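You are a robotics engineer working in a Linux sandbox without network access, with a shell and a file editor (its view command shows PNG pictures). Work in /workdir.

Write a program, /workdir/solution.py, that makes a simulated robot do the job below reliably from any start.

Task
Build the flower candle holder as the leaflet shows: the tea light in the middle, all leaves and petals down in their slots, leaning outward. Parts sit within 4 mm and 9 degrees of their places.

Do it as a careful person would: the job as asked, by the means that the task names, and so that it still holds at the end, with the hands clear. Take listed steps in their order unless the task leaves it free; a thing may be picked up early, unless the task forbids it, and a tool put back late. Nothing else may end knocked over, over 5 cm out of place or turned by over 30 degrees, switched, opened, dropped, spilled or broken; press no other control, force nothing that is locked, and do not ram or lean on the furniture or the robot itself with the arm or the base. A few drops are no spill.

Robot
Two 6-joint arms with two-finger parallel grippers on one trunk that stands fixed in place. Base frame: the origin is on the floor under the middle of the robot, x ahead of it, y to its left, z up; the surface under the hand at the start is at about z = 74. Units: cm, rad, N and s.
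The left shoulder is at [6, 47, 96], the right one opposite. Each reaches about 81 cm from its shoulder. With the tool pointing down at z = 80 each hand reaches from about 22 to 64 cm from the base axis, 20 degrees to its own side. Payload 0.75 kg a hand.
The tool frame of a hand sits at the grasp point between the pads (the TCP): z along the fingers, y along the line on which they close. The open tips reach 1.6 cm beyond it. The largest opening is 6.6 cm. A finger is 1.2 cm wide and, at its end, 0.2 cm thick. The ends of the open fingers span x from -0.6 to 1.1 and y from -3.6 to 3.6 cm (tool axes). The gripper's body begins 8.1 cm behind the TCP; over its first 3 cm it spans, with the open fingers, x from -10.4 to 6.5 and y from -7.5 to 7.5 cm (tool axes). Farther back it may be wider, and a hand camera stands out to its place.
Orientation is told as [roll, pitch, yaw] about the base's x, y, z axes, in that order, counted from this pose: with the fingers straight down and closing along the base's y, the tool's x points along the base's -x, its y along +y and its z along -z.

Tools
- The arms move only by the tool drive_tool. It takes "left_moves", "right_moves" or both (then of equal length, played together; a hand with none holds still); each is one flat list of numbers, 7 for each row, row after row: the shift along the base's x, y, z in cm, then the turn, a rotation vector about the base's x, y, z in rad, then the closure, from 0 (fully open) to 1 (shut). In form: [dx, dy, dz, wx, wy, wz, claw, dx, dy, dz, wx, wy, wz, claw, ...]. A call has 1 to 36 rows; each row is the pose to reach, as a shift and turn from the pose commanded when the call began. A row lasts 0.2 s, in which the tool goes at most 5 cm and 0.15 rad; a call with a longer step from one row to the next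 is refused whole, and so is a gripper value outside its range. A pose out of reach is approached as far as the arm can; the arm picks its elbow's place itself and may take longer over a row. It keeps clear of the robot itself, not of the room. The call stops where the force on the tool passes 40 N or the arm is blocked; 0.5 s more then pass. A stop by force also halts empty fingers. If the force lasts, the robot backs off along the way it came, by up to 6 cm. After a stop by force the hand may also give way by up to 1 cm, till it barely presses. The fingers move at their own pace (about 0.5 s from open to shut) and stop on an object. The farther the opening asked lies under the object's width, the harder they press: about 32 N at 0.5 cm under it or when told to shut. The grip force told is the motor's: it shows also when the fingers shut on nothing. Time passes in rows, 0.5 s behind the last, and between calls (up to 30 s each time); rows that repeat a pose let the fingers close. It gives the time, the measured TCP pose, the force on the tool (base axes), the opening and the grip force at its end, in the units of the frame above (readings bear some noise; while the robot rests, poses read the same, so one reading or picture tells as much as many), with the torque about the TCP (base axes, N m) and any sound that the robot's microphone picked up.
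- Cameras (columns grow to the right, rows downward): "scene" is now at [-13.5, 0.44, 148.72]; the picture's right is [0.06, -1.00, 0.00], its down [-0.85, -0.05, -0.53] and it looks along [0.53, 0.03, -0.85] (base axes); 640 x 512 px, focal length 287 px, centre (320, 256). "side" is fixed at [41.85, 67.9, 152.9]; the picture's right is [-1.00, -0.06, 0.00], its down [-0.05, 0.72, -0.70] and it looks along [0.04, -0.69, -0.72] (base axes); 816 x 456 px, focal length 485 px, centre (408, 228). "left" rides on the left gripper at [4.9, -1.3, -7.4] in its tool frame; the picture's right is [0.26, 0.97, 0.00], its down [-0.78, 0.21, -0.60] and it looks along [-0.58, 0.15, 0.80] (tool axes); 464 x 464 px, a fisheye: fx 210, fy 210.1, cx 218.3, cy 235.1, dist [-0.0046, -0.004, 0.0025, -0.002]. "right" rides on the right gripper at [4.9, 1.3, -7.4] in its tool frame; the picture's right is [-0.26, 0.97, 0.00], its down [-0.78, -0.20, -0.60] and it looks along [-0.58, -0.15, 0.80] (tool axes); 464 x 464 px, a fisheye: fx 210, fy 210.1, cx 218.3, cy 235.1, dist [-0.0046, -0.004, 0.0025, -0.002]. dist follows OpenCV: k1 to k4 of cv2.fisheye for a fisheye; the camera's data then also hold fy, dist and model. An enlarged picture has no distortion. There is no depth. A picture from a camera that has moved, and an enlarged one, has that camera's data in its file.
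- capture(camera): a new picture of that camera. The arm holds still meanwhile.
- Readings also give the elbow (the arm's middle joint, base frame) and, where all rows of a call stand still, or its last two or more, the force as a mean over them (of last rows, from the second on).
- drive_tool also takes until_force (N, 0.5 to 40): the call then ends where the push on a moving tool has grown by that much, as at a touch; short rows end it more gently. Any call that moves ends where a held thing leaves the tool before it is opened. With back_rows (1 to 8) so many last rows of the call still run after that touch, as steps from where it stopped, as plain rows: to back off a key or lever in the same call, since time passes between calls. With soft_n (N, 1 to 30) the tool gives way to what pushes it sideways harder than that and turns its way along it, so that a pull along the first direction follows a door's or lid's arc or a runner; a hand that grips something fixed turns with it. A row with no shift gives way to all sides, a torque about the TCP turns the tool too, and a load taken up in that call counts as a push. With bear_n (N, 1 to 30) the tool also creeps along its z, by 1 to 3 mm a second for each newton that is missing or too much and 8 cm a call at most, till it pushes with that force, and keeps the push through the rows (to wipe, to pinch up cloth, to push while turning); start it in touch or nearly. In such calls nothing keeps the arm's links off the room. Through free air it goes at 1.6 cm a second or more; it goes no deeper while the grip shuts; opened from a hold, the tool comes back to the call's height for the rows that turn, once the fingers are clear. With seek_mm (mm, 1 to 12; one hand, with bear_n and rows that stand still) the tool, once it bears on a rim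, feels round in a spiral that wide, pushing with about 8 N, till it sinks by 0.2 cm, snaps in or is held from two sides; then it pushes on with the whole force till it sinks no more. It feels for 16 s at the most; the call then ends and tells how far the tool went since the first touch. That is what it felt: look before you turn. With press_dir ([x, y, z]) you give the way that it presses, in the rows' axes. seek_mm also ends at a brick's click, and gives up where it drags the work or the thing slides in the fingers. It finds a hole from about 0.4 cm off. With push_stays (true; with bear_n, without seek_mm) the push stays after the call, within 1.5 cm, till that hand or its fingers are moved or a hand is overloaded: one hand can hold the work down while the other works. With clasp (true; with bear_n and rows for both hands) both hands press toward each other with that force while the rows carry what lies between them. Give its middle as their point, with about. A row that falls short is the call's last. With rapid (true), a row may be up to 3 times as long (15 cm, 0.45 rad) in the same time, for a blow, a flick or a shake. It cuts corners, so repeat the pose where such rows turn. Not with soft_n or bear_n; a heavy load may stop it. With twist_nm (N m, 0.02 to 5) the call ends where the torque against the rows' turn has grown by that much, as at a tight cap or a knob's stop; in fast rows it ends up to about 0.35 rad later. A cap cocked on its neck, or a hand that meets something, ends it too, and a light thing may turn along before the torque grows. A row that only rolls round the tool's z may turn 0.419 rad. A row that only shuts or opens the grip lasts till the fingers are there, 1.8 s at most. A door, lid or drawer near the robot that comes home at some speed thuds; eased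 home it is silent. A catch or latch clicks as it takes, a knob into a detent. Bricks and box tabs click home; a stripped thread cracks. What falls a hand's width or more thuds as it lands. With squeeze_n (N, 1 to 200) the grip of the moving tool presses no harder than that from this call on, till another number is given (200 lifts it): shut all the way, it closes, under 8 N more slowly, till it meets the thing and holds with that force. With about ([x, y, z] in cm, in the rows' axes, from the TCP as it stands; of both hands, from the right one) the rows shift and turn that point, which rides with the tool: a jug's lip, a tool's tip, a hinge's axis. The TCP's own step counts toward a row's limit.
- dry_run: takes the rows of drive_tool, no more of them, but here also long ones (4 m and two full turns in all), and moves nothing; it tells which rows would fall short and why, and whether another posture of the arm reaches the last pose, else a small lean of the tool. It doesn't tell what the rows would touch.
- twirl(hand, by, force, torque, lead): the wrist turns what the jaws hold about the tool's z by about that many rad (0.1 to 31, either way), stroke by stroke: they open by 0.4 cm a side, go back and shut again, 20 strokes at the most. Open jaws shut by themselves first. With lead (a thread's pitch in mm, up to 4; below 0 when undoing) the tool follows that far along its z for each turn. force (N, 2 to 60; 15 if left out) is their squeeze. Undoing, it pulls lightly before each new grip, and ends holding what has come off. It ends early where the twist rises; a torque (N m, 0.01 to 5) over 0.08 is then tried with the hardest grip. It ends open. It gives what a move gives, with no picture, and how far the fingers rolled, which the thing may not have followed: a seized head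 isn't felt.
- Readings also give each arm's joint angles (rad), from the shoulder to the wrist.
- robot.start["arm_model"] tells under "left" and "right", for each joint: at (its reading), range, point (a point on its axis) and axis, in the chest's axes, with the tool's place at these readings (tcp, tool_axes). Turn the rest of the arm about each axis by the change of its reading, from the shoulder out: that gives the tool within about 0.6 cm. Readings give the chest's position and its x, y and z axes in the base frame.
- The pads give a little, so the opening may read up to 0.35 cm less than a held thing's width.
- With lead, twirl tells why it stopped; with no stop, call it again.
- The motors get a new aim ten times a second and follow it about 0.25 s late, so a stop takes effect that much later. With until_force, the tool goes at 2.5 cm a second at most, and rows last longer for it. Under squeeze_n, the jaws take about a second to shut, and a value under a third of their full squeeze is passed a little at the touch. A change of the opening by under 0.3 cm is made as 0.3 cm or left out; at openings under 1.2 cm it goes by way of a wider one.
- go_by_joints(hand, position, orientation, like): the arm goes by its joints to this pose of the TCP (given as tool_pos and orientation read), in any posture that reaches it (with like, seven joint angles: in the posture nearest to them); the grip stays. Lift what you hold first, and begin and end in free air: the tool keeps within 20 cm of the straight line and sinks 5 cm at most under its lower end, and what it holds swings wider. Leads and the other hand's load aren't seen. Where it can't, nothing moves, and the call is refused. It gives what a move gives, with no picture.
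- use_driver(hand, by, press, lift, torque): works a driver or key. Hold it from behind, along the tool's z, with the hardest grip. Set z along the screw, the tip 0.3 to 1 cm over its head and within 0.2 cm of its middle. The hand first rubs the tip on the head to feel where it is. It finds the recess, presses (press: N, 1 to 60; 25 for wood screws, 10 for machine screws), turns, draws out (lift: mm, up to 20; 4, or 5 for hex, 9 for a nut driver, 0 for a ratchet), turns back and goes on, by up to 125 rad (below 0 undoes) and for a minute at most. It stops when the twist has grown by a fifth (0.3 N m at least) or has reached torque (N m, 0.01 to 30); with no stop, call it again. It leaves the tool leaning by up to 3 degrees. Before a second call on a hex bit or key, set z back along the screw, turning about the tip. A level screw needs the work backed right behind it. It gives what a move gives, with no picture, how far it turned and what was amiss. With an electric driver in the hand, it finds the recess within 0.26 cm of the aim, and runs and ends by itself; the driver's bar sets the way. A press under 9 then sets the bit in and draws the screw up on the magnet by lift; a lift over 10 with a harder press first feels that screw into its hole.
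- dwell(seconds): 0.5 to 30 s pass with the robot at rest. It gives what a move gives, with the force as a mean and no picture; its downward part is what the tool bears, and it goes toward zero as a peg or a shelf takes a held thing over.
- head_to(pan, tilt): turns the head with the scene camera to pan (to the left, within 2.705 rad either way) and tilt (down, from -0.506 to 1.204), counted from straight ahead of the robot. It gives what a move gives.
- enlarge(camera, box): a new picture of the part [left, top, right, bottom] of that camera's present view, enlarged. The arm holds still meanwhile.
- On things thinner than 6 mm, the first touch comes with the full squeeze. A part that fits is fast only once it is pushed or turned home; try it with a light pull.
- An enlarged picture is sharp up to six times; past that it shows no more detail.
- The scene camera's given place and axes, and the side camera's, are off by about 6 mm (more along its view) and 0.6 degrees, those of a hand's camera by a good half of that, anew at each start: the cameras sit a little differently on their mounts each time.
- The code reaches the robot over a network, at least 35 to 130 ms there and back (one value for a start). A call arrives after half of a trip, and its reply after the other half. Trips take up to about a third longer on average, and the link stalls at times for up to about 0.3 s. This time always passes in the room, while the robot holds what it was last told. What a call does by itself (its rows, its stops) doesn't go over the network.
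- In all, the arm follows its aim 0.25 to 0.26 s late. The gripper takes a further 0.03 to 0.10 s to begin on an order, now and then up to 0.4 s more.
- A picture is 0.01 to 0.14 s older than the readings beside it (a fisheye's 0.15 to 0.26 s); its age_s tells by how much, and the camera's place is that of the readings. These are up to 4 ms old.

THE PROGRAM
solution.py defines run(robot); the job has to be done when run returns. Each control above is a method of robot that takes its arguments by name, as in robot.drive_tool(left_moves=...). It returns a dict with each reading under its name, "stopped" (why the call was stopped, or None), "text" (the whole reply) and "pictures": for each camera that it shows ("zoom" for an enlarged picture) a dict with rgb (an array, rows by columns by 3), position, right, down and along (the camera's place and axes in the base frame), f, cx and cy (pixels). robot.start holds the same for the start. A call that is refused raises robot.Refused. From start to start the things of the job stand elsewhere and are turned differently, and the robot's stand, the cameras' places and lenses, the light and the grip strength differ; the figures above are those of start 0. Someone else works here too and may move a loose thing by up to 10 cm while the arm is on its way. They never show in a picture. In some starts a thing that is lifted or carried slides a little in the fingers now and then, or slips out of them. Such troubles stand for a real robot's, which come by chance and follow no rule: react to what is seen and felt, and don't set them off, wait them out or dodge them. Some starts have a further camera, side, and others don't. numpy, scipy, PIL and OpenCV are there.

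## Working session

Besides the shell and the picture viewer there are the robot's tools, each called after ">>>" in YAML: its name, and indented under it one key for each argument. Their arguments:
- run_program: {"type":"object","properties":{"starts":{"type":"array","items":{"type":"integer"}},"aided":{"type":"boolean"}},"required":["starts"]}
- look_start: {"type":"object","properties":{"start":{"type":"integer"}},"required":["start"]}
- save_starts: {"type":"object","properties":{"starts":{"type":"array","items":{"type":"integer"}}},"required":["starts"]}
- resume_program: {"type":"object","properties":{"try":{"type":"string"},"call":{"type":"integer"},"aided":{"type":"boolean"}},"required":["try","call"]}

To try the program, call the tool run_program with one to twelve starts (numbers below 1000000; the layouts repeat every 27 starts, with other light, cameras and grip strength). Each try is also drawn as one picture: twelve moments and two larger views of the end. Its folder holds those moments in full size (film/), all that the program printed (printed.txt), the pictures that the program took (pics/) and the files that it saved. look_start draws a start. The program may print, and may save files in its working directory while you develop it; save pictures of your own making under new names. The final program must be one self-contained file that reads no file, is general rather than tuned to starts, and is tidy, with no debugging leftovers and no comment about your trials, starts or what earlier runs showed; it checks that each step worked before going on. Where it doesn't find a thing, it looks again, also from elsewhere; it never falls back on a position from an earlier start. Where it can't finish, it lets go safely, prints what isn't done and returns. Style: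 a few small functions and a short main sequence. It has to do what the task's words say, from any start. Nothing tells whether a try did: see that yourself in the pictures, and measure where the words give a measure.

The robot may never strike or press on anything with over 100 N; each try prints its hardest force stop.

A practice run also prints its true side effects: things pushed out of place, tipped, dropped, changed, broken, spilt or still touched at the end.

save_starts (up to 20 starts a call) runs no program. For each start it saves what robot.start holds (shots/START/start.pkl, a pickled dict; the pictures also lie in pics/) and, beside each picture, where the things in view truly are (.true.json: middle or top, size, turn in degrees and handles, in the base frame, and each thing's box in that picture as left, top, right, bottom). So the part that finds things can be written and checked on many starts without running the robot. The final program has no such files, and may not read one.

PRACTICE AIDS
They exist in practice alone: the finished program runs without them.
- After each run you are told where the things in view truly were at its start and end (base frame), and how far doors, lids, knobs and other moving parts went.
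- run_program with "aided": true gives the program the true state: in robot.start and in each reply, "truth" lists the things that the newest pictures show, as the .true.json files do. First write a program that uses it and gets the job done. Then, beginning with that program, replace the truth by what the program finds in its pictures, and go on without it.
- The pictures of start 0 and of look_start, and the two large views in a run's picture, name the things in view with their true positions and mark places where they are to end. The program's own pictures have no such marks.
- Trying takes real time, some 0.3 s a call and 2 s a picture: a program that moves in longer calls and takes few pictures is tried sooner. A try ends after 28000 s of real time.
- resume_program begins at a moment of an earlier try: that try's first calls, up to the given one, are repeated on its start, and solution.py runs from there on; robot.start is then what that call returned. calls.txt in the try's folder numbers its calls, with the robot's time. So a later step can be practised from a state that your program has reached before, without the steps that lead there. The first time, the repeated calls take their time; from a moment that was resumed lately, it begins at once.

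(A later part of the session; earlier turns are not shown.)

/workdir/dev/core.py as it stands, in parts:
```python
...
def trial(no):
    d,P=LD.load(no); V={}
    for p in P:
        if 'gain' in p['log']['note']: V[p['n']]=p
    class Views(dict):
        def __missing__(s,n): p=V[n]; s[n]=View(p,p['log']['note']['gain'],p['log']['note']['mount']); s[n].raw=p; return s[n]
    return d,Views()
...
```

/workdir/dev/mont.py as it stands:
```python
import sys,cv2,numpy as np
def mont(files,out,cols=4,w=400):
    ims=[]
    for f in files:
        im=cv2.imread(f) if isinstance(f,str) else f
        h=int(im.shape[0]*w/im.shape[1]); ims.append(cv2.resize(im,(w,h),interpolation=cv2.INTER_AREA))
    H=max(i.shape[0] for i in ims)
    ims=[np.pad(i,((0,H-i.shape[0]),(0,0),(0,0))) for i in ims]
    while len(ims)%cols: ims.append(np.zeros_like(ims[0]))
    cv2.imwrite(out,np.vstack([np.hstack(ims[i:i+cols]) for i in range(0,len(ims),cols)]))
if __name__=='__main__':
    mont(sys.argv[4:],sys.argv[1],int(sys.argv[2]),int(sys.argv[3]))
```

```bash
cd /workdir; cat src/e_find.py src/f_pick.py
```

```text
# ---------------------------------------------------------------- finding things

CELL = 0.25
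MAP = np.stack(np.meshgrid(np.arange(24, 80, CELL), np.arange(-52, 52, CELL), indexing='ij'), -1)
Survey = namedtuple('Survey', 'base light parts clutter')
TABLE_MIDDLE = np.array([42.0, 0.0, BASE_TOP])


def from_above(view, height):
    """The picture's colour classes on a map of the table at a given height."""
    return view.classes_at(np.dstack([MAP, np.full(MAP.shape[:2], height)]))


def share_in_ring(classes, colours, inner, outer):
    offsets = np.arange(-int(outer / CELL), int(outer / CELL) + 1) * CELL
    radius = np.hypot(offsets[:, None], offsets)
    ring = ((radius >= inner) & (radius <= outer)).astype(np.float32)
    return cv2.filter2D(np.isin(classes, colours).astype(np.float32), -1, ring / ring.sum())


def peak(scores, height, least, near, radius):
    scores = np.where(np.linalg.norm(MAP - near[:2], axis=2) < radius, scores, -np.inf)
    if scores.max() < least:
        return None
    return np.r_[MAP[np.unravel_index(scores.argmax(), scores.shape)], height]


def spot_base(view, near, radius, least):
    top = from_above(view, BASE_TOP)
    scores = (share_in_ring(top, [CREAM, WAX], 0, BASE_RADIUS) - 2 * share_in_ring(top, [CLOTH], 0, BASE_RADIUS - 0.8)
              - 2 * share_in_ring(top, [CREAM], BASE_RADIUS + 0.7, BASE_RADIUS + 3))
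    return peak(scores, BASE_TOP, least, near, radius)


def spot_light(view, height, near, radius, alone):
    top = from_above(view, height)
    scores = share_in_ring(top, [WAX], 0, LIGHT_RADIUS) - alone * share_in_ring(top, [CREAM, GREEN, PINK], 2.8, 4)
    return peak(scores, height, 0.35, near, radius)


def shows(view, part, where):
    return np.mean(view.classes_at(apply(where, part.blade)) == part.colour)


def spot_stock(view, part):
    """Poses of the parts of one kind that stand in their stand."""
    top = from_above(view, STAND_TOP)
    wood = cv2.morphologyEx((top == WOOD).astype(np.uint8), cv2.MORPH_OPEN, np.ones((3, 3), np.uint8))
    count, blobs = cv2.connectedComponents(cv2.dilate(wood, np.ones((9, 9), np.uint8)) | (top == part.colour))
    best = []
    for blob in range(1, count):
        cells = MAP[(blobs == blob) & (wood == 1)]
        if len(cells) * CELL ** 2 < 60:
            continue
        middle, (length, width), angle = cv2.minAreaRect(cells.astype(np.float32))
        for turn in (0, 180):
            stand = upright((*middle, STAND_TOP), np.radians(angle + turn + 90 * (length > width)))
            places = [stand @ pose((*slot, 0)) @ SLOUCH for slot in STAND_SLOTS]
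            best = max(best, [place for place in places if shows(view, part, place) > 0.4],
                       key=lambda found: sum(shows(view, part, place) for place in found))
    return best


def survey(robot, flower):
    """Where things lie, roughly, as the head camera shows them."""
    picture = robot.enlarge(camera='scene', box=[150, 150, 490, 400])['pictures']['zoom']
    view = View(picture, white_balance(View(picture)))
    view.camera = pose(flower.head_error) @ view.camera
    base = flower.spot(view, TABLE_MIDDLE, 28, 0.1)
    light = spot_light(view, TABLE_TOP + LIGHT_HEIGHT, TABLE_MIDDLE, 52, True)
    stock = {part.name: spot_stock(view, part) for part in (LEAF, PETAL)}
    wood = cv2.morphologyEx((from_above(view, STAND_TOP) == WOOD).astype(np.uint8), cv2.MORPH_OPEN, np.ones((5, 5)))
    stands = MAP[::3, ::3][wood[::3, ::3] > 0]
    clutter = [np.c_[stands, np.full(len(stands), STAND_TOP)]] + [
        apply(place, np.vstack(part.shape.pieces)[::17]) for part in (LEAF, PETAL) for place in stock[part.name]]
    trace('survey', None, base=base, light=light, stock=[len(v) for v in stock.values()])
    return Survey(base, light, stock, np.vstack(clutter))


class Flower:
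    """The base as last seen, and which of its seats are filled."""

    def __init__(self):
        self.pose, self.head_error = pose(TABLE_MIDDLE), np.zeros(3)
        self.filled = {part.name: set() for part in KIT}

    def empty(self, part):
        return [k for k in range(len(part.slots)) if k not in self.filled[part.name]]

    @property
    def level(self):
        """The base's pose for planning, flat on the table whatever the last picture's tilt."""
        return upright((*self.pose[:2, 3], BASE_TOP), heading(self.pose))

    def shapes(self):
        """The rim and the empty slots, then the parts that are in."""
        return [RIM] + [slot_shape(part, self.empty(part)) for part in (LEAF, PETAL)] + [
            placed(blade_of(part), part.slots[k] @ SLOUCH) for part in (LEAF, PETAL) for k in self.filled[part.name]]

    def spot(self, view, near, radius, least):
        """The base's rough place in a picture, or None. The tea light marks it once it is in."""
        if self.empty(LIGHT):
            return spot_base(view, near, radius, least)
        light = spot_light(view, BASE_TOP + LIGHT.slots[0][2, 3], near, radius, False)
        return None if light is None else np.r_[light[:2], BASE_TOP]

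    def evidence(self, view, where):
        """How well the empty and the filled slots show, were the base at a given pose."""
        return sum(shows(view, part, where @ slot) if k in self.filled[part.name] else
                   np.mean(view.classes_at(apply(where @ slot, slab(0.15, part.tab - 0.5, (0,)))) == DARK)
                   for part in (LEAF, PETAL) for k, slot in enumerate(part.slots))

    def find(self, view, radius):
        """Looks for the base within a radius of where it was, turned any way."""
        middle = self.spot(view, self.pose[:3, 3], radius, -0.1)
        if middle is None:
            raise Trouble('the base is not in view')
        found = upright(middle, heading(self.pose))
        rings = [RIM] + [placed(LIGHT.shape, LIGHT.slots[k]) for k in self.filled[LIGHT.name]]
        found = fit([view], rings, found, (1, 1, 0.1, 3, 3, 1), (1.5, 1.2, 0.9, 0.6, 0.4, 0.2))[0]
        yaw = max(np.radians(range(-180, 180, 2)),
                  key=lambda turn: self.evidence(view, found @ pose(turn=(0, 0, turn))) - 0.5 * abs(turn))
        found, share = fit([view], self.shapes(), found @ pose(turn=(0, 0, yaw)), (2, 2, 4, 1, 1, 1),
                           (0.4, 0.3, 0.2, 0.1, 0.05))
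        trace('base', found, share=share, moved=(found - self.pose)[:3, 3], yaw=np.degrees(yaw), view=view, shapes=self.shapes())
        if share < 0.4:
            raise Trouble('the base is not clearly seen')
        self.pose = found

    def track(self, views):
        """Follows the base through a small move of the camera."""
        found, share = fit(views[:1], self.shapes(), self.pose, (1, 1, 1, 1, 1, 1), (0.5, 0.3, 0.2, 0.1))
        trace('  track', None, share=share, rel=inverse(self.pose) @ found, view=views[0], shapes=self.shapes(), pose=found)
        if share < 0.4:
            raise Trouble('the base is no longer where it was')
        self.pose = fit(views, self.shapes()[:3], found, (.1, .1, .2, .1, .1, .03), (0.1, 0.05, 0.03))[0]

# ---------------------------------------------------------------- taking parts

GRIP_DEPTH, PAD_MIDDLE = 1.1, 0.25
GRIPS = list(itertools.product((10, 14, 18, 22, 26, 30, 34, 38), (0, -8, 8, -15, 15), (0, -7, 7, -14, 14)))


def grip_pose(part, pitch, roll, twist):
    """The tool's pose in a part's frame, with the pads on the blade's edges where it is widest."""
    return aim(part.waist, 0, pitch, roll, twist) @ pose((-PAD_MIDDLE, 0, -GRIP_DEPTH))


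def best_grip(arm, part, source, target):
    """Cost and pose of the easiest grip with which a part gets from one place to another."""
    best = np.inf, None
    for cost, grip in sorted(((p - 22) ** 2 / 100 + r * r / 80 + t * t / 150, (p, r, t)) for p, r, t in GRIPS):
        if cost >= best[0]:
            break
        hold = grip_pose(part, *grip)
        for place, height in itertools.product((source, target @ swung(-5, part.waist)), (0, 6)):
            if cost < best[0]:
                cost += arm.strain(raised(place, height) @ hold) / 2
        if cost < best[0]:
            best = cost, hold
    return best


def see_standing(arm, part, guess, radius):
    """The pose of a part that stands in a slot, and the view that shows it."""
    view, blade = arm.look(), blade_of(part)
    start = slide_onto(view, blade, guess, radius)
    reaches = (0.8, 0.6, 0.4, 0.3, 0.2, 0.1, 0.05) if radius > 1 else (0.4, 0.3, 0.2, 0.1, 0.05)
    where, share = fit([view], [blade], start, (3, 1.2, 2, 3, 3, 3), reaches, part.waist, lowest=0.3)
    trace('stand', where, share=share, moved=(where - guess)[:3, 3], view=view, shapes=[blade])
    if share < 0.45:
        raise Trouble(f'the {part.name} is not where it was')
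    return where


def see_held(part, guess, views, lowest=-np.inf):
    """The pose of a held part, which may have swung between the pads; it doesn't show below 'lowest'."""
    slack, tries = (2, 3, 2, .2, .2, .2), []
    for swing in (0, 15, -15, 30, -30):
        start = guess @ swung(swing, part.waist)
        tries.append(fit(views[:1], [part.shape], start, slack, (0.4, 0.3, 0.2, 0.1), part.waist, lowest=lowest))
        if tries[-1][1] > 0.75:
            break
    where, share = max(tries, key=lambda found: found[1] + 0.15 * (found is tries[0]))
    trace('  held', None, share=share, tries=len(tries), rel=inverse(guess @ pose(part.waist)) @ where @ pose(part.waist), view=views[0], shapes=[part.shape], pose=where)
    if share < 0.45:
        raise Trouble(f'the {part.name} has shifted in the fingers')
    return fit(views, [part.shape], where, slack, (0.1, 0.05, 0.03), part.waist, lowest=lowest)[0]


def close_in(arm, see, where, hold):
    """Brings the open fingers round a thing, looking again after every move; returns where the thing is."""
    for height, radius in ((3, 1.5), (0, 0.6), (0, 0.6), (0, 0.6)):
        arm.move(raised(where, height) @ hold, 1.5 if height else 1)
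        where = see(where, radius)
        if np.abs(inverse(where @ hold) @ arm.tool)[:3, 3].max() < 0.15:
            break
    trace('grip', inverse(where @ hold) @ arm.tool)
    return where


def draw_out(arm, part):
    """Sets a gripped part straight in its slot, where it would jam otherwise, and lifts it clear."""
    standing, tab = arm.held, box((-TAB_THICKNESS / 2,), (-0.3, 0, 0.3), (-0.5, -0.7, -0.9))
    for lean in (-3, -5, -1, -4):
        straight = standing @ swung(lean, TAB_MIDDLE) @ arm.hold
        arm.move(straight, 0.3, free=False)
        arm.move(raised(straight, 2.5), 0.4, free=False)
        for _ in range(2):
            trace('lift', None, rise=arm.tool[2, 3] - straight[2, 3], width=arm.opening)
            view = arm.look()
            if np.mean(view.classes_at(apply(see_held(part, arm.held, [view]), tab)) == part.colour) > 0.7:
                return
            trace('jam')
            arm.wiggle()
    arm.move(straight, 0.3)
    arm.open()
    raise Trouble(f'the {part.name} is stuck in its stand')


def take_part(arm, part, source, target):
    """Takes a part from its stand with a grip that suits its seat."""
    def see(guess, radius):
        return see_standing(arm, part, guess, radius)

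    arm.open()
    arm.travel(raised(source, 7) @ best_grip(arm, part, source, target)[1])
    source = see(source, 5)
    arm.grasp(part, close_in(arm, see, source, best_grip(arm, part, source, target)[1]))
    draw_out(arm, part)
```

```bash
cd /workdir; cat src/g_base.py src/h_place.py src/z_main.py
```

```text
# ---------------------------------------------------------------- base and tea light

FINGERTIP = np.array([0.3, 0.0, 1.58])
WORKING_REACH = 56.0


def clearance(tool, opening, points):
    """The least distance between the gripper and some points."""
    local = apply(inverse(tool), points)
    blocks = [((-0.8, 1.1), opening / 2 + 0.6, (0.5, 1.6)), ((-1.2, 1.3), opening / 2 + 1.5, (-1.5, 0.5)),
              ((-2.5, 2.5), opening / 2 + 4.0, (-8.1, -1.5)), ((-10.4, 6.5), 7.5, (-20.0, -8.1))]
    return min(np.linalg.norm(local - local.clip((x[0], -y, z[0]), (x[1], y, z[1])), axis=1).min()
               for x, y, z in blocks)


def bearing(arm, place):
    return np.degrees(np.arctan2(*(place - arm.shoulder)[1::-1]))


def tip_at(place, azimuth, pitch):
    """The tool's pose with the middle of its fingertips at a place."""
    return aim(place, azimuth, pitch) @ pose(-FINGERTIP)


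def easiest_touch(arm, place, opening, obstacles):
    """Cost, azimuth and pitch of the easiest way to bring the fingertips to a place."""
    options = []
    for turn, pitch in itertools.product(range(-90, 91, 15), range(6, 46, 3)):
        tool = tip_at(place, bearing(arm, place) + turn, pitch)
        cost = arm.strain(tool) + arm.strain(raised(tool, 6)) + (pitch / 15) ** 2 + (turn / 90) ** 2
        if cost < np.inf:
            cost += 4 * max(0, 2 - clearance(tool, opening, obstacles)) ** 2
        options.append((cost, bearing(arm, place) + turn, pitch))
    return min(options)


def work_spot(arms, base, obstacles):
    """A free place for the base that both arms reach well."""
    def cost(spot):
        way = np.linspace(base[:2], spot[:2], 12)[1:]
        gaps = np.linalg.norm(way[:, None] - obstacles[:, :2], axis=2).min(1) - BASE_RADIUS
        reach = max(np.linalg.norm((spot - arm.shoulder)[:2]) for arm in arms)
        return (max(0, reach - WORKING_REACH + 1.5) + 0.1 * np.linalg.norm(spot - base)
                + 3 * max(0, 1 - gaps.min()) + max(0, 5 - gaps[-1]))

    return min(box(np.arange(30, 40), np.arange(-8, 9), base[2:]), key=cost)


def drag_base(arm, arms, flower, scene):
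    """Pulls the base to where both arms reach it, with the shut fingertips in its middle."""
    _, azimuth, pitch = easiest_touch(arm, scene.base, 0, scene.clutter)
    arm.open()
    arm.travel(tip_at(scene.base + (0, 0, 8), azimuth, pitch))
    flower.pose = pose(scene.base)
    flower.find(arm.look(), 12)
    base = flower.pose[:3, 3]
    flower.head_error += (base - scene.base) * (1, 1, 0)
    obstacles = scene.clutter + (base - scene.base)
    _, azimuth, pitch = easiest_touch(arm, base, 0, obstacles)
    arm.move(tip_at(base + (0, 0, 2.5), azimuth, pitch), 2)
    flower.find(arm.look(), 3)
    base = flower.pose[:3, 3]
    spot = work_spot(arms, base, obstacles)
    trace('drag', None, base=base, spot=spot, azimuth=azimuth, pitch=pitch)
    arm.open(1.0)
    arm.move(tip_at(base + (0, 0, 0.8), azimuth, pitch), 1)
    steps = int(np.linalg.norm(spot - base) / 3) + 2
    for share in np.linspace(0, 1, steps + 1):
        place = base + (spot - base) * (1 + 1.2 / np.linalg.norm(spot - base)) * share - (0, 0, HOLE_DEPTH + 1.0)
        arm.move_joints(arm.solve(tip_at(place, azimuth, pitch + (min(pitch, 15) - pitch) * share)), 0.7, free=False)
        trace('  at', None, tip=apply(arm.tool, FINGERTIP), force=arm.reading[arm.hand + '_force'])
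    arm.move(raised(arm.tool, 3), 1)
    flower.pose = upright(spot, heading(flower.pose))


def see_light(view, guess, radius):
    """The pose of the tea light's top."""
    start = slide_onto(view, LIGHT.shape, guess, radius)
    where, share = fit([view], [LIGHT.shape], start, (5, 5, 0.1, 3, 3, 3), (0.5, 0.3, 0.2, 0.1, 0.05))
    trace('light', where, share=share, moved=(where - guess)[:3, 3], view=view, shapes=[LIGHT.shape])
    if share < 0.45:
        raise Trouble('the tea light is not where it was')
    return where


def take_light(arm, scene):
    """Picks the tea light up by its upper half."""
    def see(guess, radius):
        return see_light(arm.look(), guess, radius)

    obstacles = np.vstack([scene.clutter, scene.base + circle(BASE_RADIUS, 0)])
    _, azimuth, pitch = easiest_touch(arm, scene.light - (0, 0, 0.6), 5.4, obstacles)
    trace('take light', None, azimuth=azimuth, pitch=pitch)
    hold = tip_at((0, 0, 0.5 * np.sin(np.radians(pitch)) - 0.8), 0, pitch)
    light = upright(scene.light, np.radians(azimuth))
    arm.open(5.6)
    arm.travel(raised(light, 8) @ hold)
    arm.grasp(LIGHT, close_in(arm, see, see(light, 5), hold))
    arm.move(raised(arm.tool, 3), 1)


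# ---------------------------------------------------------------- putting things in

class Placing:
    """A held thing on its way into its seat, both followed by the hand's camera."""

    def __init__(self, arm, flower, part, number):
        self.arm, self.flower, self.part, self.slot = arm, flower, part, part.slots[number]
        if part is LIGHT:
            self.slot = upright(self.slot[:3, 3], np.radians(bearing(arm, flower.pose[:3, 3])) - heading(flower.pose))
        arm.travel(raised(flower.level @ self.slot, part.depth + 5) @ arm.hold)
        view = arm.look()
        arm.hold = inverse(see_held(part, arm.held, [view])) @ arm.tool
        view.classes[cv2.dilate(outline(view, part.shape, arm.held)[2], np.ones((3, 3))) > 0] = UNSEEN
        flower.find(view, 4)

    @property
    def offset(self):
        """The held thing's pose relative to its seat."""
        return inverse(self.flower.pose @ self.slot) @ self.arm.held

    def look(self):
        views = [self.arm.look()]
        views.append(self.arm.look_closely(views[0], apply(self.arm.held, (0, 0, -0.8))))
        self.flower.track(views)
        lowest = 0.1 - (inverse(self.flower.pose) @ self.arm.held)[2, 3]
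        self.arm.hold = inverse(see_held(self.part, self.arm.held, views, lowest)) @ self.arm.tool
        trace('OFFSET', self.offset, end=apply(self.offset, (0, 0, -self.part.depth - self.slot[2, 3])))

    def go(self, place, pace, free=True):
        """Brings the thing to a place relative to its seat.

        The wrist's true tilt is not quite the read one, so the base looks tilted while the arm's shifts stay level.
        """
        goal = self.flower.pose @ self.slot @ pose(place)
        shift = (goal - self.arm.held)[:3, 3]
        drift = pose(np.cross(np.cross(self.flower.pose[:3, 2], (0, 0, 1)), shift))
        self.flower.pose = drift @ self.flower.pose
        self.arm.move(drift @ goal @ self.arm.hold, pace, free)

    def lower_end(self):
        """Looks where the thing's lower end is, from the middle of the seat's mouth."""
        self.look()
        return apply(self.offset, (0, 0, -self.part.depth))

    def enter(self):
        """Feels for the seat with light touches, aiming off by what they miss, till the lower end is in."""
        depth, lead = self.part.depth, np.array([0.03, 0.0])
        self.go((*lead, depth + 1.5), 1)
        self.look()
        for _ in range(8):
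            self.go((*lead, depth + 0.7), 0.5)
            self.look()
            self.go((*lead, depth - 0.45), 0.3, free=False)
            end = self.lower_end()
            lead = (lead - 0.5 * end[:2]).clip(-0.25, 0.25)
            if end[2] > -0.3 and np.hypot(*end[:2]) < 0.16:
                trace('wiggle')
                self.arm.lean(0.6)
                self.arm.wiggle()
                end = self.lower_end()
            if end[2] < -0.3:
                return
            trace('miss')
            self.arm.move(raised(self.arm.tool, 0.6), 0.5)
        raise Trouble(f'the {self.part.name} does not go in')

    def push_home(self):
        for force in (1, 2.5, 4, 6):
            trace('push', None, force=force)
            self.go((0, 0, 0), 0.3, free=False)
            self.arm.lean(force)
            if force > 2:
                self.arm.wiggle()
            self.look()
            if self.offset[2, 3] < 0.12:
                return

    def release(self):
        self.arm.move_joints(self.arm.angles)
        self.arm.open(self.part.width + 1.2)
        self.arm.move(self.arm.tool @ pose((0, 0, -4)), 1)
        view = self.arm.look()
        self.flower.track([view])
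        seat = self.flower.pose @ self.slot
        trace('SEATED', inverse(seat) @ (see_light(view, seat, 0.5) if self.part is LIGHT else see_standing(self.arm, self.part, seat @ SLOUCH, 0.5) @ inverse(SLOUCH)))

# ---------------------------------------------------------------- the job

def choose(arm, part, sources, flower):
    """The next part to take, front row first, and the slot that leaves the easiest moves for all."""
    numbers = flower.empty(part)
    costs = np.array([[min(99, best_grip(arm, part, source, flower.level @ part.slots[k])[0]) for k in numbers]
                      for source in sources])
    row, column = min(zip(*linear_sum_assignment(costs)), key=lambda pair: sources[pair[0]][0, 3])
    trace('=====', None, part=part.name, cost=costs[row, column], number=numbers[column])
    return sources[row], numbers[column]


def add_part(robot, arms, flower, part):
    left, right = arms
    arm = left if part.hand == 'left' else right
    for each in arms:
        each.park()
    scene = survey(robot, flower)
    if scene.base is None:
        raise Trouble('the base is not in view')
    if np.linalg.norm((scene.base - flower.pose[:3, 3])[:2]) > 3:
        flower.pose = upright(scene.base, heading(flower.pose))
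    if arm.hold is None:
        if part is LIGHT:
            if scene.light is None:
                raise Trouble('the tea light is not in view')
            flower.next = 0
            take_light(arm, scene)
        else:
            if not scene.parts[part.name]:
                LOST.append(part.name)
                raise Trouble(f'no {part.name} in view')
            source, flower.next = choose(arm, part, scene.parts[part.name], flower)
            take_part(arm, part, source, flower.level @ part.slots[flower.next])
    if part is LIGHT and max(np.linalg.norm((scene.base - each.shoulder)[:2]) for each in arms) > WORKING_REACH + 1.5:
        left.park()
        drag_base(right, arms, flower, scene)
        return
    placing = Placing(arm, flower, part, flower.next)
    placing.enter()
    placing.push_home()
    flower.filled[part.name].add(flower.next)
    placing.release()

LOST=[]
def run(robot):
    arms = Arm(robot, 'left'), Arm(robot, 'right')
    flower = Flower()
    robot.head_to(pan=0, tilt=0.9)
    for arm in arms:
        arm.calibrate()
        arm.park()
    troubles = 0
    for part in KIT:
        while flower.empty(part) and troubles < 8 and part.name not in LOST:
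            try:
                add_part(robot, arms, flower, part)
            except Trouble as trouble:
                troubles += 1
                trace('TROUBLE', None, why=str(trouble)[:90])
                for arm in arms:
                    if arm.hold is not None and arm.opening < part.width - 0.6:
                        arm.open()
    for arm in arms:
        arm.park()
```

```bash
cd /workdir; cat dev/dbg.py dev/core.py dev/show.py dev/summ.py dev/ed.py dev/e_drop.py; ls dev; ls runs; ls runs/023* runs/024*
```

```text
import pickle, time, traceback
np.set_printoptions(precision=2,suppress=True,linewidth=200)
OUT=open('trace.txt','w'); LOG=[]; NOTES=[]; PIC=[0]
class Spy:
    def __init__(s,robot): s.r=robot; s.start=robot.start; s.Refused=robot.Refused
    def __getattr__(s,name):
        def f(**k):
            r=getattr(s.r,name)(**k)
            LOG.append(dict(n=len(LOG)+1,call=name,args=k,reply={a:b for a,b in r.items() if a!='pictures'},pics={c:{a:b for a,b in p.items() if a!='rgb'} for c,p in r['pictures'].items()},note={}))
            odd=[a for a in r if 'reach' in a or 'short' in a]
            if odd or r.get('stopped'): print(len(LOG),'!!',odd,r.get('stopped'))
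            return r
        return f
_vi=View.__init__
def _init(s,picture,gain=1.0,mount=(0,0,0)):
    _vi(s,picture,gain,mount); s.n=len(LOG)
    if LOG: LOG[-1]['note'].update(gain=gain,mount=mount)
View.__init__=_init
_pl=Arm.play
def _play(s,path,*a,**k):
    q0=s.angles
    try: _pl(s,path,*a,**k)
    finally: LOG[-1]['note'].update(hand=s.hand,cmd=s.command.copy(),q=s.angles,q0=q0,tool=s.tool)
Arm.play=_play
def trace(tag,G=None,view=None,shapes=None,**k):
    f=lambda v:(f"{v[:3,3]} {np.degrees(turn_of(v)).round(1)}" if getattr(v,'shape',0)==(4,4) else f'{v:.2f}' if isinstance(v,float) else str(v))
    print(len(LOG),tag,'' if G is None else f(G),*[f'{a}={f(v)}' for a,v in k.items() if a!='pose'],file=OUT,flush=True)
    NOTES.append(dict(n=len(LOG),tag=tag,G=G,view=getattr(view,'n',None),shapes=shapes and [tuple(x) for x in shapes],**k))
_run=run
def run(robot):
    try: _run(Spy(robot))
    except Exception: print(''.join(l for l in traceback.format_exc().splitlines(True) if '^^' not in l)[-600:])
    finally:
        print('calls',len(LOG),'pictures',sum(len(l['pics']) for l in LOG),'clock',[l['reply'].get('clock') for l in LOG if 'clock' in l['reply']][-1:],'cpu',round(time.process_time()))
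        pickle.dump(dict(start={a:b for a,b in robot.start.items() if a!='pictures'},log=LOG,notes=NOTES),open('log.pkl','wb'))
import load as LD, pickle, glob, sys, os, time
for f in sorted(glob.glob('/workdir/src/[a-z]_*.py')): exec(compile(open(f).read(),f,'exec'))
np.set_printoptions(precision=3,suppress=True,linewidth=170)
M=LD.M
PAL=np.array([[255,0,0],[0,0,0],[90,90,90],[0,0,255],[255,255,255],[160,80,0],[255,255,0],[0,200,0],[255,0,200]],np.uint8)
def draw(view,items,k=2,reach=.1):
    im=cv2.resize(np.clip(view.rgb,0,255).astype(np.uint8),None,fx=k,fy=k)
    for shapes,G in items:
        for sh in shapes:
            X,n,_=outline(view,sh,G)
            for u in view.project(apply(G,X)): cv2.circle(im,tuple(((u+.5)*k-.5).round().astype(int)),1,(255,0,0),-1)
            X,n,e,_=match_edges(view,sh,G,reach)
            for u in e: cv2.circle(im,tuple(((u+.5)*k-.5).round().astype(int)),1,(0,255,255),-1)
    return im
def pe(G): return f"{G[:3,3].round(3)} {np.degrees(turn_of(G)).round(1)}"
def trial(no):
    d,P=LD.load(no); V={}
    for p in P:
        if 'gain' in p['log']['note']: V[p['n']]=p
    class Views(dict):
        def __missing__(s,n): p=V[n]; s[n]=View(p,p['log']['note']['gain'],p['log']['note']['mount']); s[n].raw=p; return s[n]
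    return d,Views()
def trace(*a,**k): pass
# show.py run n1 n2 ... (c suffix: classes too)
from core import *
d,V=trial(sys.argv[1] if not sys.argv[1].isdigit() else int(sys.argv[1])); out=[]
for a in sys.argv[2:]:
    n=int(a.rstrip('cr')); v=V[n]
    N=[x for x in d['notes'] if x['view'] in(n,n-1) and x['shapes'] and (x['view']==n or v.focal>600)] if 'r' not in a else []
    im=draw(v,[([Shape(*s) for s in x['shapes']],x.get('pose',x['G'])) for x in N],reach=.05); cv2.putText(im,str(n),(5,30),0,1,(255,255,0),2); out.append(im)
    if 'c' in a: out.append(cv2.resize(PAL[v.classes],None,fx=2,fy=2,interpolation=0))
k=min(len(out),4 if len(out)>6 or len(out)==4 else 3); M(out,k,min(560,1600//k))
# summ.py RUN : one line per start
import glob,sys,re
for R in sys.argv[1:]:
  for D in sorted(glob.glob(f'/workdir/runs/{int(R):03d}_*')):
    L=open(D+'/trace.txt').read().splitlines(); cur=''
    for l in L:
        if len(l.split())<2 or not l[0].isdigit(): continue
        n,tag=l.split()[:2]
        if tag=='=====': cur+=' |'+n+l.split('part=')[1][0].upper()
        elif tag=='wiggle': cur+='w'
        elif tag=='push': cur+='p'
        elif tag=='miss': cur+='m'
        elif tag=='jam': cur+='J'
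        elif tag=='drag': cur+='D'
        elif tag=='OFFSET': cur+='.'
        elif tag=='SEATED': cur+='S'
        elif tag=='TROUBLE': cur+=f' <{n} {l.split("why=")[-1]}> '
    print(D.split('/')[-1],cur.replace('...p.S','+').replace('...p.p.S','+2'))
def sub(p,*pairs):
    p='/workdir/src/'+p; s=open(p).read()
    for a,b in zip(pairs[::2],pairs[1::2]):
        assert a in s,(p,a); s=s.replace(a,b)
    open(p,'w').write(s)
def between(p,a,b,new):
    p='/workdir/src/'+p; s=open(p).read(); i=s.index(a); j=s.index(b,i) if b else len(s)
    open(p,'w').write(s[:i]+new+s[j:])
def run(robot):
    left, right = arms = Arm(robot, 'left'), Arm(robot, 'right')
    flower = Flower(); rng=np.random.default_rng(int(robot.start['left_tool_pos'][0]*100))
    robot.head_to(pan=0, tilt=0.9)
    for arm in arms:
        arm.calibrate(); arm.park()
    scene = survey(robot, flower)
    take_light(left,scene); left.travel(aim((36,8,90),-40,15)); left.open()
    for part,arm in zip((LEAF,PETAL),arms):
        for each in arms: each.park()
        scene = survey(robot, flower)
        for source,(x,y) in zip(sorted(scene.parts[part.name],key=lambda p:p[0,3]),[(30,10),(29,20),(29,32),(30,44),(38,47)]):
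            try:
                take_part(arm,part,source,source)
                arm.travel(aim((x,y*arm.side,90),rng.uniform(-60,40)*arm.side,rng.uniform(-20,40),rng.uniform(-20,20)))
                arm.open(part.width+.1)
                arm.open()
            except Trouble as t:
                trace('TROUBLE',None,why=str(t)); arm.open(); arm.park()
    for each in arms: each.park()
    scene = survey(robot, flower)
    truth=robot.capture(camera='scene')['truth']
    trace('truth',None,truth=truth)
    for t in truth:
        print(t) if 'clay' in str(t) and t is truth[-4] else 0
basefine.py
core.py
crop.py
dbg.py
e1.py
e2.py
e3.py
e4.py
e5.py
e6.py
e7.py
e8.py
e_drop.py
e_pad.py
ed.py
fitbase.py
fitfinger.py
fitshape.py
fitshape2.py
fittab.py
grips.py
lab.py
lags.py
land.py
layouts.py
leaf_g.npy
lib.py
load.py
mk.sh
mont.py
moves.py
petal_g.npy
plot.py
shape.py
show.py
summ.py
tbase.py
tfind.py
tfind2.py
tjam.py
tstand.py
tsurvey.py
ttea.py
twax.py
vis0.py
wb.py
wb2.py
002_start1
004_start1
005_start1
006_start14
007_start13
008_start15
009_start15
009_start3
010_start15
011_start10
011_start17
011_start2
011_start24
011_start3
011_start5
011_start6
011_start9
012_start0
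013_start0
014_start0
015_start0
016_start1
016_start2
016_start3
017_start1
017_start2
018_start4
019_start0
020_start0
020_start1
020_start2
020_start3
021_start0
021_start2
022_start0
022_start1
022_start2
022_start3
023_start0
023_start1
023_start5
024_start10
024_start11
024_start4
024_start5
024_start6
024_start7
024_start8
024_start9
runs/023_start0:
calls.txt
film
film.png
log.pkl
pics
printed.txt
solution.py
trace.txt

runs/023_start1:
calls.txt
film
film.png
log.pkl
pics
printed.txt
solution.py
trace.txt

runs/023_start5:
calls.txt
film
film.png
log.pkl
pics
printed.txt
solution.py
trace.txt

runs/024_start10:
calls.txt
film
film.png
log.pkl
pics
printed.txt
solution.py
trace.txt

runs/024_start11:
calls.txt
film
film.png
log.pkl
pics
printed.txt
solution.py
trace.txt

runs/024_start4:
calls.txt
film
film.png
log.pkl
pics
printed.txt
solution.py
trace.txt

runs/024_start5:
calls.txt
film
film.png
log.pkl
pics
printed.txt
solution.py
trace.txt

runs/024_start6:
calls.txt
film
film.png
log.pkl
pics
printed.txt
solution.py
trace.txt

runs/024_start7:
calls.txt
film
film.png
log.pkl
pics
printed.txt
solution.py
trace.txt

runs/024_start8:
calls.txt
film
film.png
log.pkl
pics
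printed.txt
solution.py
trace.txt

runs/024_start9:
calls.txt
film
film.png
log.pkl
pics
printed.txt
solution.py
trace.txt
```

View /workdir/start0/pics/000_scene.png

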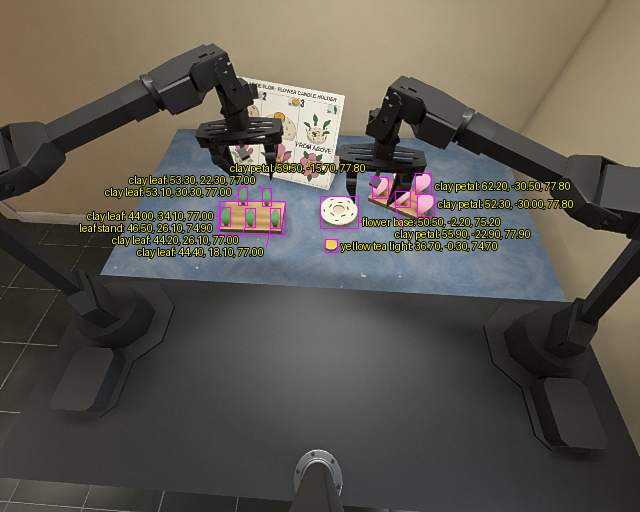

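View /workdir/runs/024_start9/film.png

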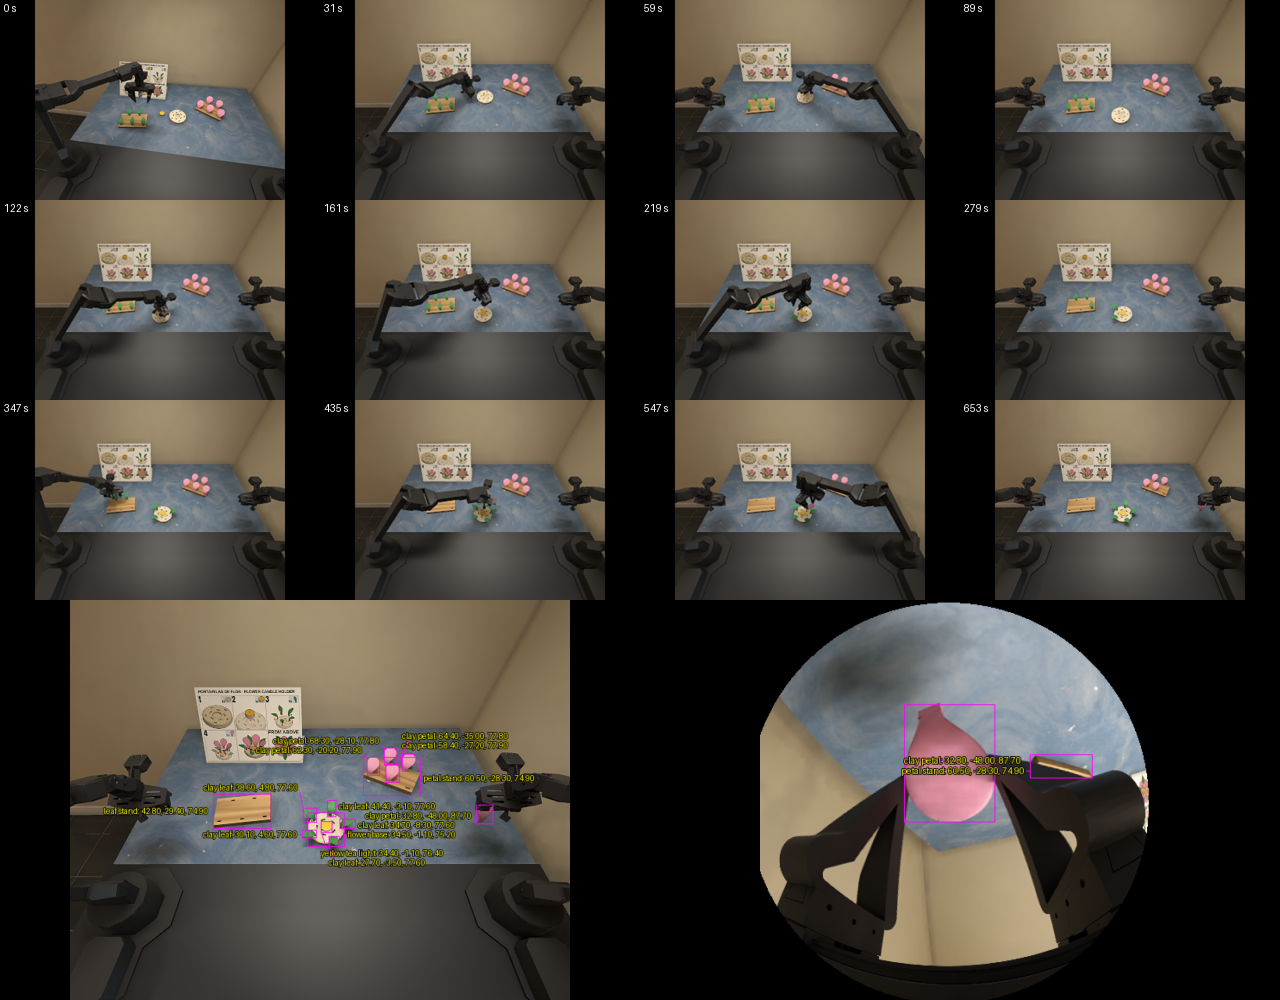

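```bash
cd /workdir; python dev/summ.py 24; grep -v "track\|held" runs/024_start9/trace.txt | cut -c1-170 | sed -n 1,50p; grep -A14 "part=petal" runs/024_start9/trace.txt | cut -c1-170| head -40
```

```text
024_start10 D <46 left arm stopped: stopped in row 20 (left hand): the held thing left the tool; the command>  <50 the tea light is not in view>  <51 the tea light is not in view>  <52 the tea light is not in view>  <53 the tea light is not in view>  <54 the tea light is not in view>  <55 the tea light is not in view>  <56 the tea light is not in view> 
024_start11 D+ |74L...m..p.S |121L+ |163L+ |207L+ |249L+ |291P+ |331P+ |371P+ |410P+ |448P+
024_start4 D...m..p.S |79L+ |117L+ |155L+ |195L...w.p.S |237L+ |276P+ |318P...w.p.S |364P...w.p.S |408P...w.p.S |452P...w.p.S
024_start5 D...m..p.S |77L...w.p.S |119L+ |157L+ |199L+ |237L+ |275P...m..m..m..w.p.S |342P...w.p.S |388P+ |430P+ |472P...m..p.S
024_start6 D...w.p.S |75L...m..p.S |124L+ |164L+ |204L...w.p.S |248L+ |288P...w.p.S |334P+ |376P+ |416P...w.p.S |460P+
024_start7 D...m..p.S |82L+ |122L+ |164L...w.p.S |209L+ |249L+ |287P...w.p.S |332P+ |372P+ |414P+ |452P+
024_start8  <18 the tea light is not where it was> D+ |81L+ |119L+ |159L+ |199L+ |241L...w.p.S |283P+ |323P+ |365P+2 |410P+ |452P+
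024_start9 D...w.p.p.p.p.S |93L+ |135L+ |173L+ |213L+ |251L+ |289P <306 right arm cannot reach [31.8 -5.3 84.6]>  <315 right arm cannot reach [31.8 -5.2 84.6]> . <327 right arm cannot reach [31.8 -5.2 83.9]>  <336 right arm cannot reach [31.8 -5.2 84.6]>  <345 right arm cannot reach [31.8 -5.2 84.6]>  <354 right arm cannot reach [31.8 -5.2 84.6]>  <363 right arm cannot reach [31.9 -5.2 84.6]>  <372 right arm cannot reach [31.9 -5.2 84.6]> 
12 survey  base=[48.75 -3.75 76.4 ] light=[50.5   8.25 75.65] stock=[5, 5]
12 take light  azimuth=-56.06 pitch=6
16 light [52.04  9.24 75.98] [  1.4  -1.1 -56.1] share=1.00 moved=[1.54 0.99 0.33]
18 light [51.96  9.29 75.9 ] [  0.9  -0.4 -56.1] share=0.90 moved=[-0.08  0.05 -0.08]
20 light [51.89  9.22 75.72] [  0.9  -1.7 -56.1] share=0.98 moved=[-0.07 -0.06 -0.18]
22 light [51.86  9.2  75.7 ] [  0.9  -1.6 -56.1] share=1.00 moved=[-0.04 -0.02 -0.02]
24 light [51.9   9.19 75.71] [  0.5  -1.3 -56.1] share=1.00 moved=[ 0.04 -0.01  0.02]
24 grip [0.17 0.02 0.36] [-0.3  0.2  0.1]
25 shut  width=3.70
33 base [50.1  -3.   76.42] [-0.6  0.7 18.8] share=0.99 moved=[1.35 0.75 0.02] yaw=16.00
35 base [50.17 -2.99 76.49] [-0.7  0.5 18.7] share=1.00 moved=[0.08 0.01 0.07] yaw=0.00
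35 drag  base=[50.17 -2.99 76.49] spot=[33.    0.   76.49] azimuth=44.93 pitch=15
38   at  tip=[50.39 -2.76 75.93] force=[-10.4, -10.3, 10.5]
39   at  tip=[48.67 -2.62 75.96] force=[9.9, 5.9, 2.8]
40   at  tip=[46.05 -2.2  75.97] force=[9.5, 5.1, 4.1]
41   at  tip=[43.55 -1.63 76.03] force=[9.6, 5.3, 4.3]
42   at  tip=[40.82 -1.07 76.04] force=[8.6, 6.2, 3.4]
43   at  tip=[38.24 -0.53 76.08] force=[8.9, 6.1, 4.4]
44   at  tip=[35.6   0.05 76.11] force=[7.7, 5.8, 4.1]
45   at  tip=[32.87  0.52 76.13] force=[7.4, 6.4, 3.8]
50 survey  base=[33.75  0.5  76.4 ] light=None stock=[5, 5]
53 base [33.71  0.35 76.51] [-0.1 -1.1 19. ] share=0.98 moved=[0.71 0.35 0.02] yaw=2.00
56 OFFSET [0.07 0.22 2.37] [-0.1  0.8  0.7] end=[0.04 0.22 0.72]
59 OFFSET [ 0.06 -0.01  1.29] [-0.1 -0.2 -0.1] end=[ 0.06 -0.01 -0.36]
62 OFFSET [-0.03  0.01  0.61] [ 0.4 -0.4 -0.6] end=[-0.02  0.02 -1.04]
62 wiggle 
66 OFFSET [-0.09 -0.02  0.23] [ 0.3 -0.9 -0.8] end=[-0.07 -0.01 -1.42]
66 push  force=1
70 OFFSET [-0.05 -0.03  0.22] [-0.1 -0.1  0.6] end=[-0.05 -0.03 -1.43]
70 push  force=2.50
75 OFFSET [-0.09 -0.02  0.23] [ 0.3 -0.6  0.6] end=[-0.07 -0.01 -1.42]
75 push  force=4
80 OFFSET [-0.06 -0.02  0.2 ] [-0.7 -0.3  0.1] end=[-0.05 -0.04 -1.45]
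80 push  force=6
85 OFFSET [-0.06 -0.03  0.22] [ 0.1 -0.5  0.1] end=[-0.04 -0.03 -1.43]
89 light [34.42 -1.28 77.48] [ -0.1  -1.5 -61.4] share=1.00 moved=[-0.1   0.06  0.02]
89 SEATED [-0.1  -0.06  0.02] [-0.4 -0.7  0. ]
93 survey  base=[34.5  -1.25 76.4 ] light=None stock=[5, 5]
93 =====  part=leaf cost=1.15 number=1
97 stand [37.04 37.   75.9 ] [-0.2  3.3  4.2] share=0.90 moved=[0.08 0.49 0.1 ]
99 stand [36.95 36.89 75.87] [-0.5  3.1  3.7] share=0.92 moved=[-0.09 -0.1  -0.02]
101 stand [36.9  36.8  75.85] [-0.   2.7  3.8] share=0.95 moved=[-0.05 -0.09 -0.02]
103 stand [36.91 36.81 75.85] [0.4 2.6 3.9] share=0.92 moved=[ 0.01  0.01 -0.  ]
103 grip [-0.14  0.02 -0.02] [0.4 0.2 0.2]
104 shut  width=2.83
106 lift  rise=2.92 width=2.83
112 base [34.5  -1.45 76.44] [-0.  -1.2 17.7] share=0.99 moved=[-0.05 -0.1  -0.07] yaw=-2.00
115 OFFSET [-0.   -0.13  2.84] [-0.2  0.5 -0.3] end=[-0.01 -0.13  1.54]
118 OFFSET [ 0.08 -0.06  2.04] [-0.1 -0.   0. ] end=[ 0.08 -0.06  0.74]
121 OFFSET [-0.03 -0.    0.75] [-0.1  0.   0.2] end=[-0.03 -0.01 -0.55]
289 =====  part=petal cost=1.06 number=3
293 stand [ 52.57 -33.46  75.68] [ -0.6   4.  -27.9] share=0.96 moved=[-0.27 -0.25 -0.12]
295 stand [ 52.58 -33.43  75.78] [  0.    4.2 -27.3] share=0.96 moved=[0.   0.03 0.1 ]
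297 stand [ 52.63 -33.4   75.83] [  0.2   4.7 -27.5] share=0.97 moved=[0.06 0.02 0.05]
297 grip [ 0.12 -0.07  0.01] [-0.1 -0.5 -0.3]
298 shut  width=4.83
300 lift  rise=2.42 width=4.83
301   held  share=0.91 tries=1 rel=[-0.03 -0.04  0.02] [0.8 0.3 0.4]
306   held  share=0.94 tries=1 rel=[-0.01 -0.02  0.  ] [ 0.6  0.1 -0.5]
306 base [34.25 -1.06 76.54] [ 0.6  0.8 21.7] share=0.91 moved=[-0.38  0.22 -0.02] yaw=6.00
306 TROUBLE  why=right arm cannot reach [31.8 -5.3 84.6]
311 survey  base=[34.5  -1.25 76.4 ] light=None stock=[0, 4]
315   held  share=0.98 tries=1 rel=[-0.06  0.03 -0.02] [0.1 0.2 0.2]
315 base [34.33 -0.94 76.51] [ 0.8  0.7 21.7] share=0.90 moved=[ 0.03  0.15 -0.02] yaw=0.00
315 TROUBLE  why=right arm cannot reach [31.8 -5.2 84.6]
```

```bash
cd /workdir/dev; cat load.py; cat > /tmp/t.py <<'E'
from core import *
d,V=trial('024_start9')
print(d['start']['arm_model']['right']['range'])
for l in d['log'][300:306]:
    if 'q' in l['note']: print(l['n'],l['note']['q'])
E
PYTHONPATH=. python /tmp/t.py; grep -v "track\|held" ../runs/024_start10/trace.txt | cut -c1-200 | tail -22 | head -9; cat layouts.py; python layouts.py | cut -c1-200
```

```text
import pickle,glob,cv2,os,sys
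sys.path.insert(0,'/workdir/dev')
from lib import *
from mont import mont
def last(): return sorted(glob.glob('/workdir/runs/*'))[-1]
def load(D):
    if not os.path.isdir(str(D)): D=glob.glob(f'/workdir/runs/{int(D):03d}_*')[0]
    d=pickle.load(open(D+'/log.pkl','rb')); fs=[f for f in sorted(glob.glob(D+'/pics/*.png'),key=lambda f:int(os.path.basename(f).split('_')[0])) if not os.path.basename(f).startswith('000_')]
    pics=[]
    for l in d['log']:
        for c,p in l['pics'].items():
            f=fs.pop(0); assert c in f; p['file']=f; p['rgb']=cv2.imread(f)[...,::-1].copy(); p['n']=l['n']; p['tag']=l['note'].get('tag',''); p['log']=l; pics.append(p)
    return d,pics
def M(pics,cols=4,w=400,out='/tmp/m.png'):
    ims=[]
    for p in pics:
        im=np.ascontiguousarray((p['rgb'] if isinstance(p,dict) else p)[...,::-1]).copy()
        if isinstance(p,dict): cv2.putText(im,f"{p.get('n','')} {p.get('tag','')}",(4,18),0,.6,(0,255,255),1)
        ims.append(im)
    mont(ims,out,cols,w)
34   at  tip=[47.37 -1.78 75.94] force=[-2.2, -3.0, 12.1]
35   at  tip=[45.75 -1.72 75.99] force=[9.8, 7.1, 4.3]
36   at  tip=[43.18 -1.34 76.  ] force=[9.3, 5.4, 5.2]
37   at  tip=[40.68 -0.89 76.03] force=[8.7, 6.9, 3.6]
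38   at  tip=[37.85 -0.39 76.06] force=[7.8, 5.4, 4.2]
39   at  tip=[35.46 -0.04 76.07] force=[7.8, 7.4, 3.2]
40   at  tip=[32.82  0.4  76.1 ] force=[8.1, 6.1, 4.8]
45 survey  base=[33.5   0.75 76.4 ] light=None stock=[5, 5]
50 survey  base=[33.5   0.75 76.4 ] light=None stock=[5, 5]
import json,glob,pickle,os
for s in range(27):
    th={}
    for f in glob.glob(f'shots/{s}/pics/*.true.json'):
        for t in json.load(open(f))['things']:
            th[(t['name'],tuple(t['centre']))]=t
    st=pickle.load(open(f'shots/{s}/start.pkl','rb'))
    print(s,list(st['pictures']), st['left_tool_pos'],st['right_tool_pos'],st['head pan, tilt'])
    for (n,c),t in sorted(th.items()):
        if 'clay' not in n: print('    ',n,c,t['size'],t['yaw'])
    for n in('clay leaf','clay petal'):
        L=[t for (m,c),t in sorted(th.items()) if m==n]
        if L: print('    ',n,[t['centre'][:2] for t in L],L[0]['yaw'],L[0]['size'],L[0]['foot_top_z'])Traceback (most recent call last):
  File "/tmp/t.py", line 1, in <module>
    from core import *
  File "/workdir/dev/core.py", line 1, in <module>
    import load as LD, pickle, glob, sys, os, time
  File "/workdir/dev/load.py", line 1, in <module>
    import pickle,glob,cv2,os,sys
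ModuleNotFoundError: No module named 'cv2'
Traceback (most recent call last):
  File "/workdir/dev/layouts.py", line 7, in <module>
    st=pickle.load(open(f'shots/{s}/start.pkl','rb'))
                   ~~~~^^^^^^^^^^^^^^^^^^^^^^^^^^^^^
FileNotFoundError: [Errno 2] No such file or directory: 'shots/0/start.pkl'
```

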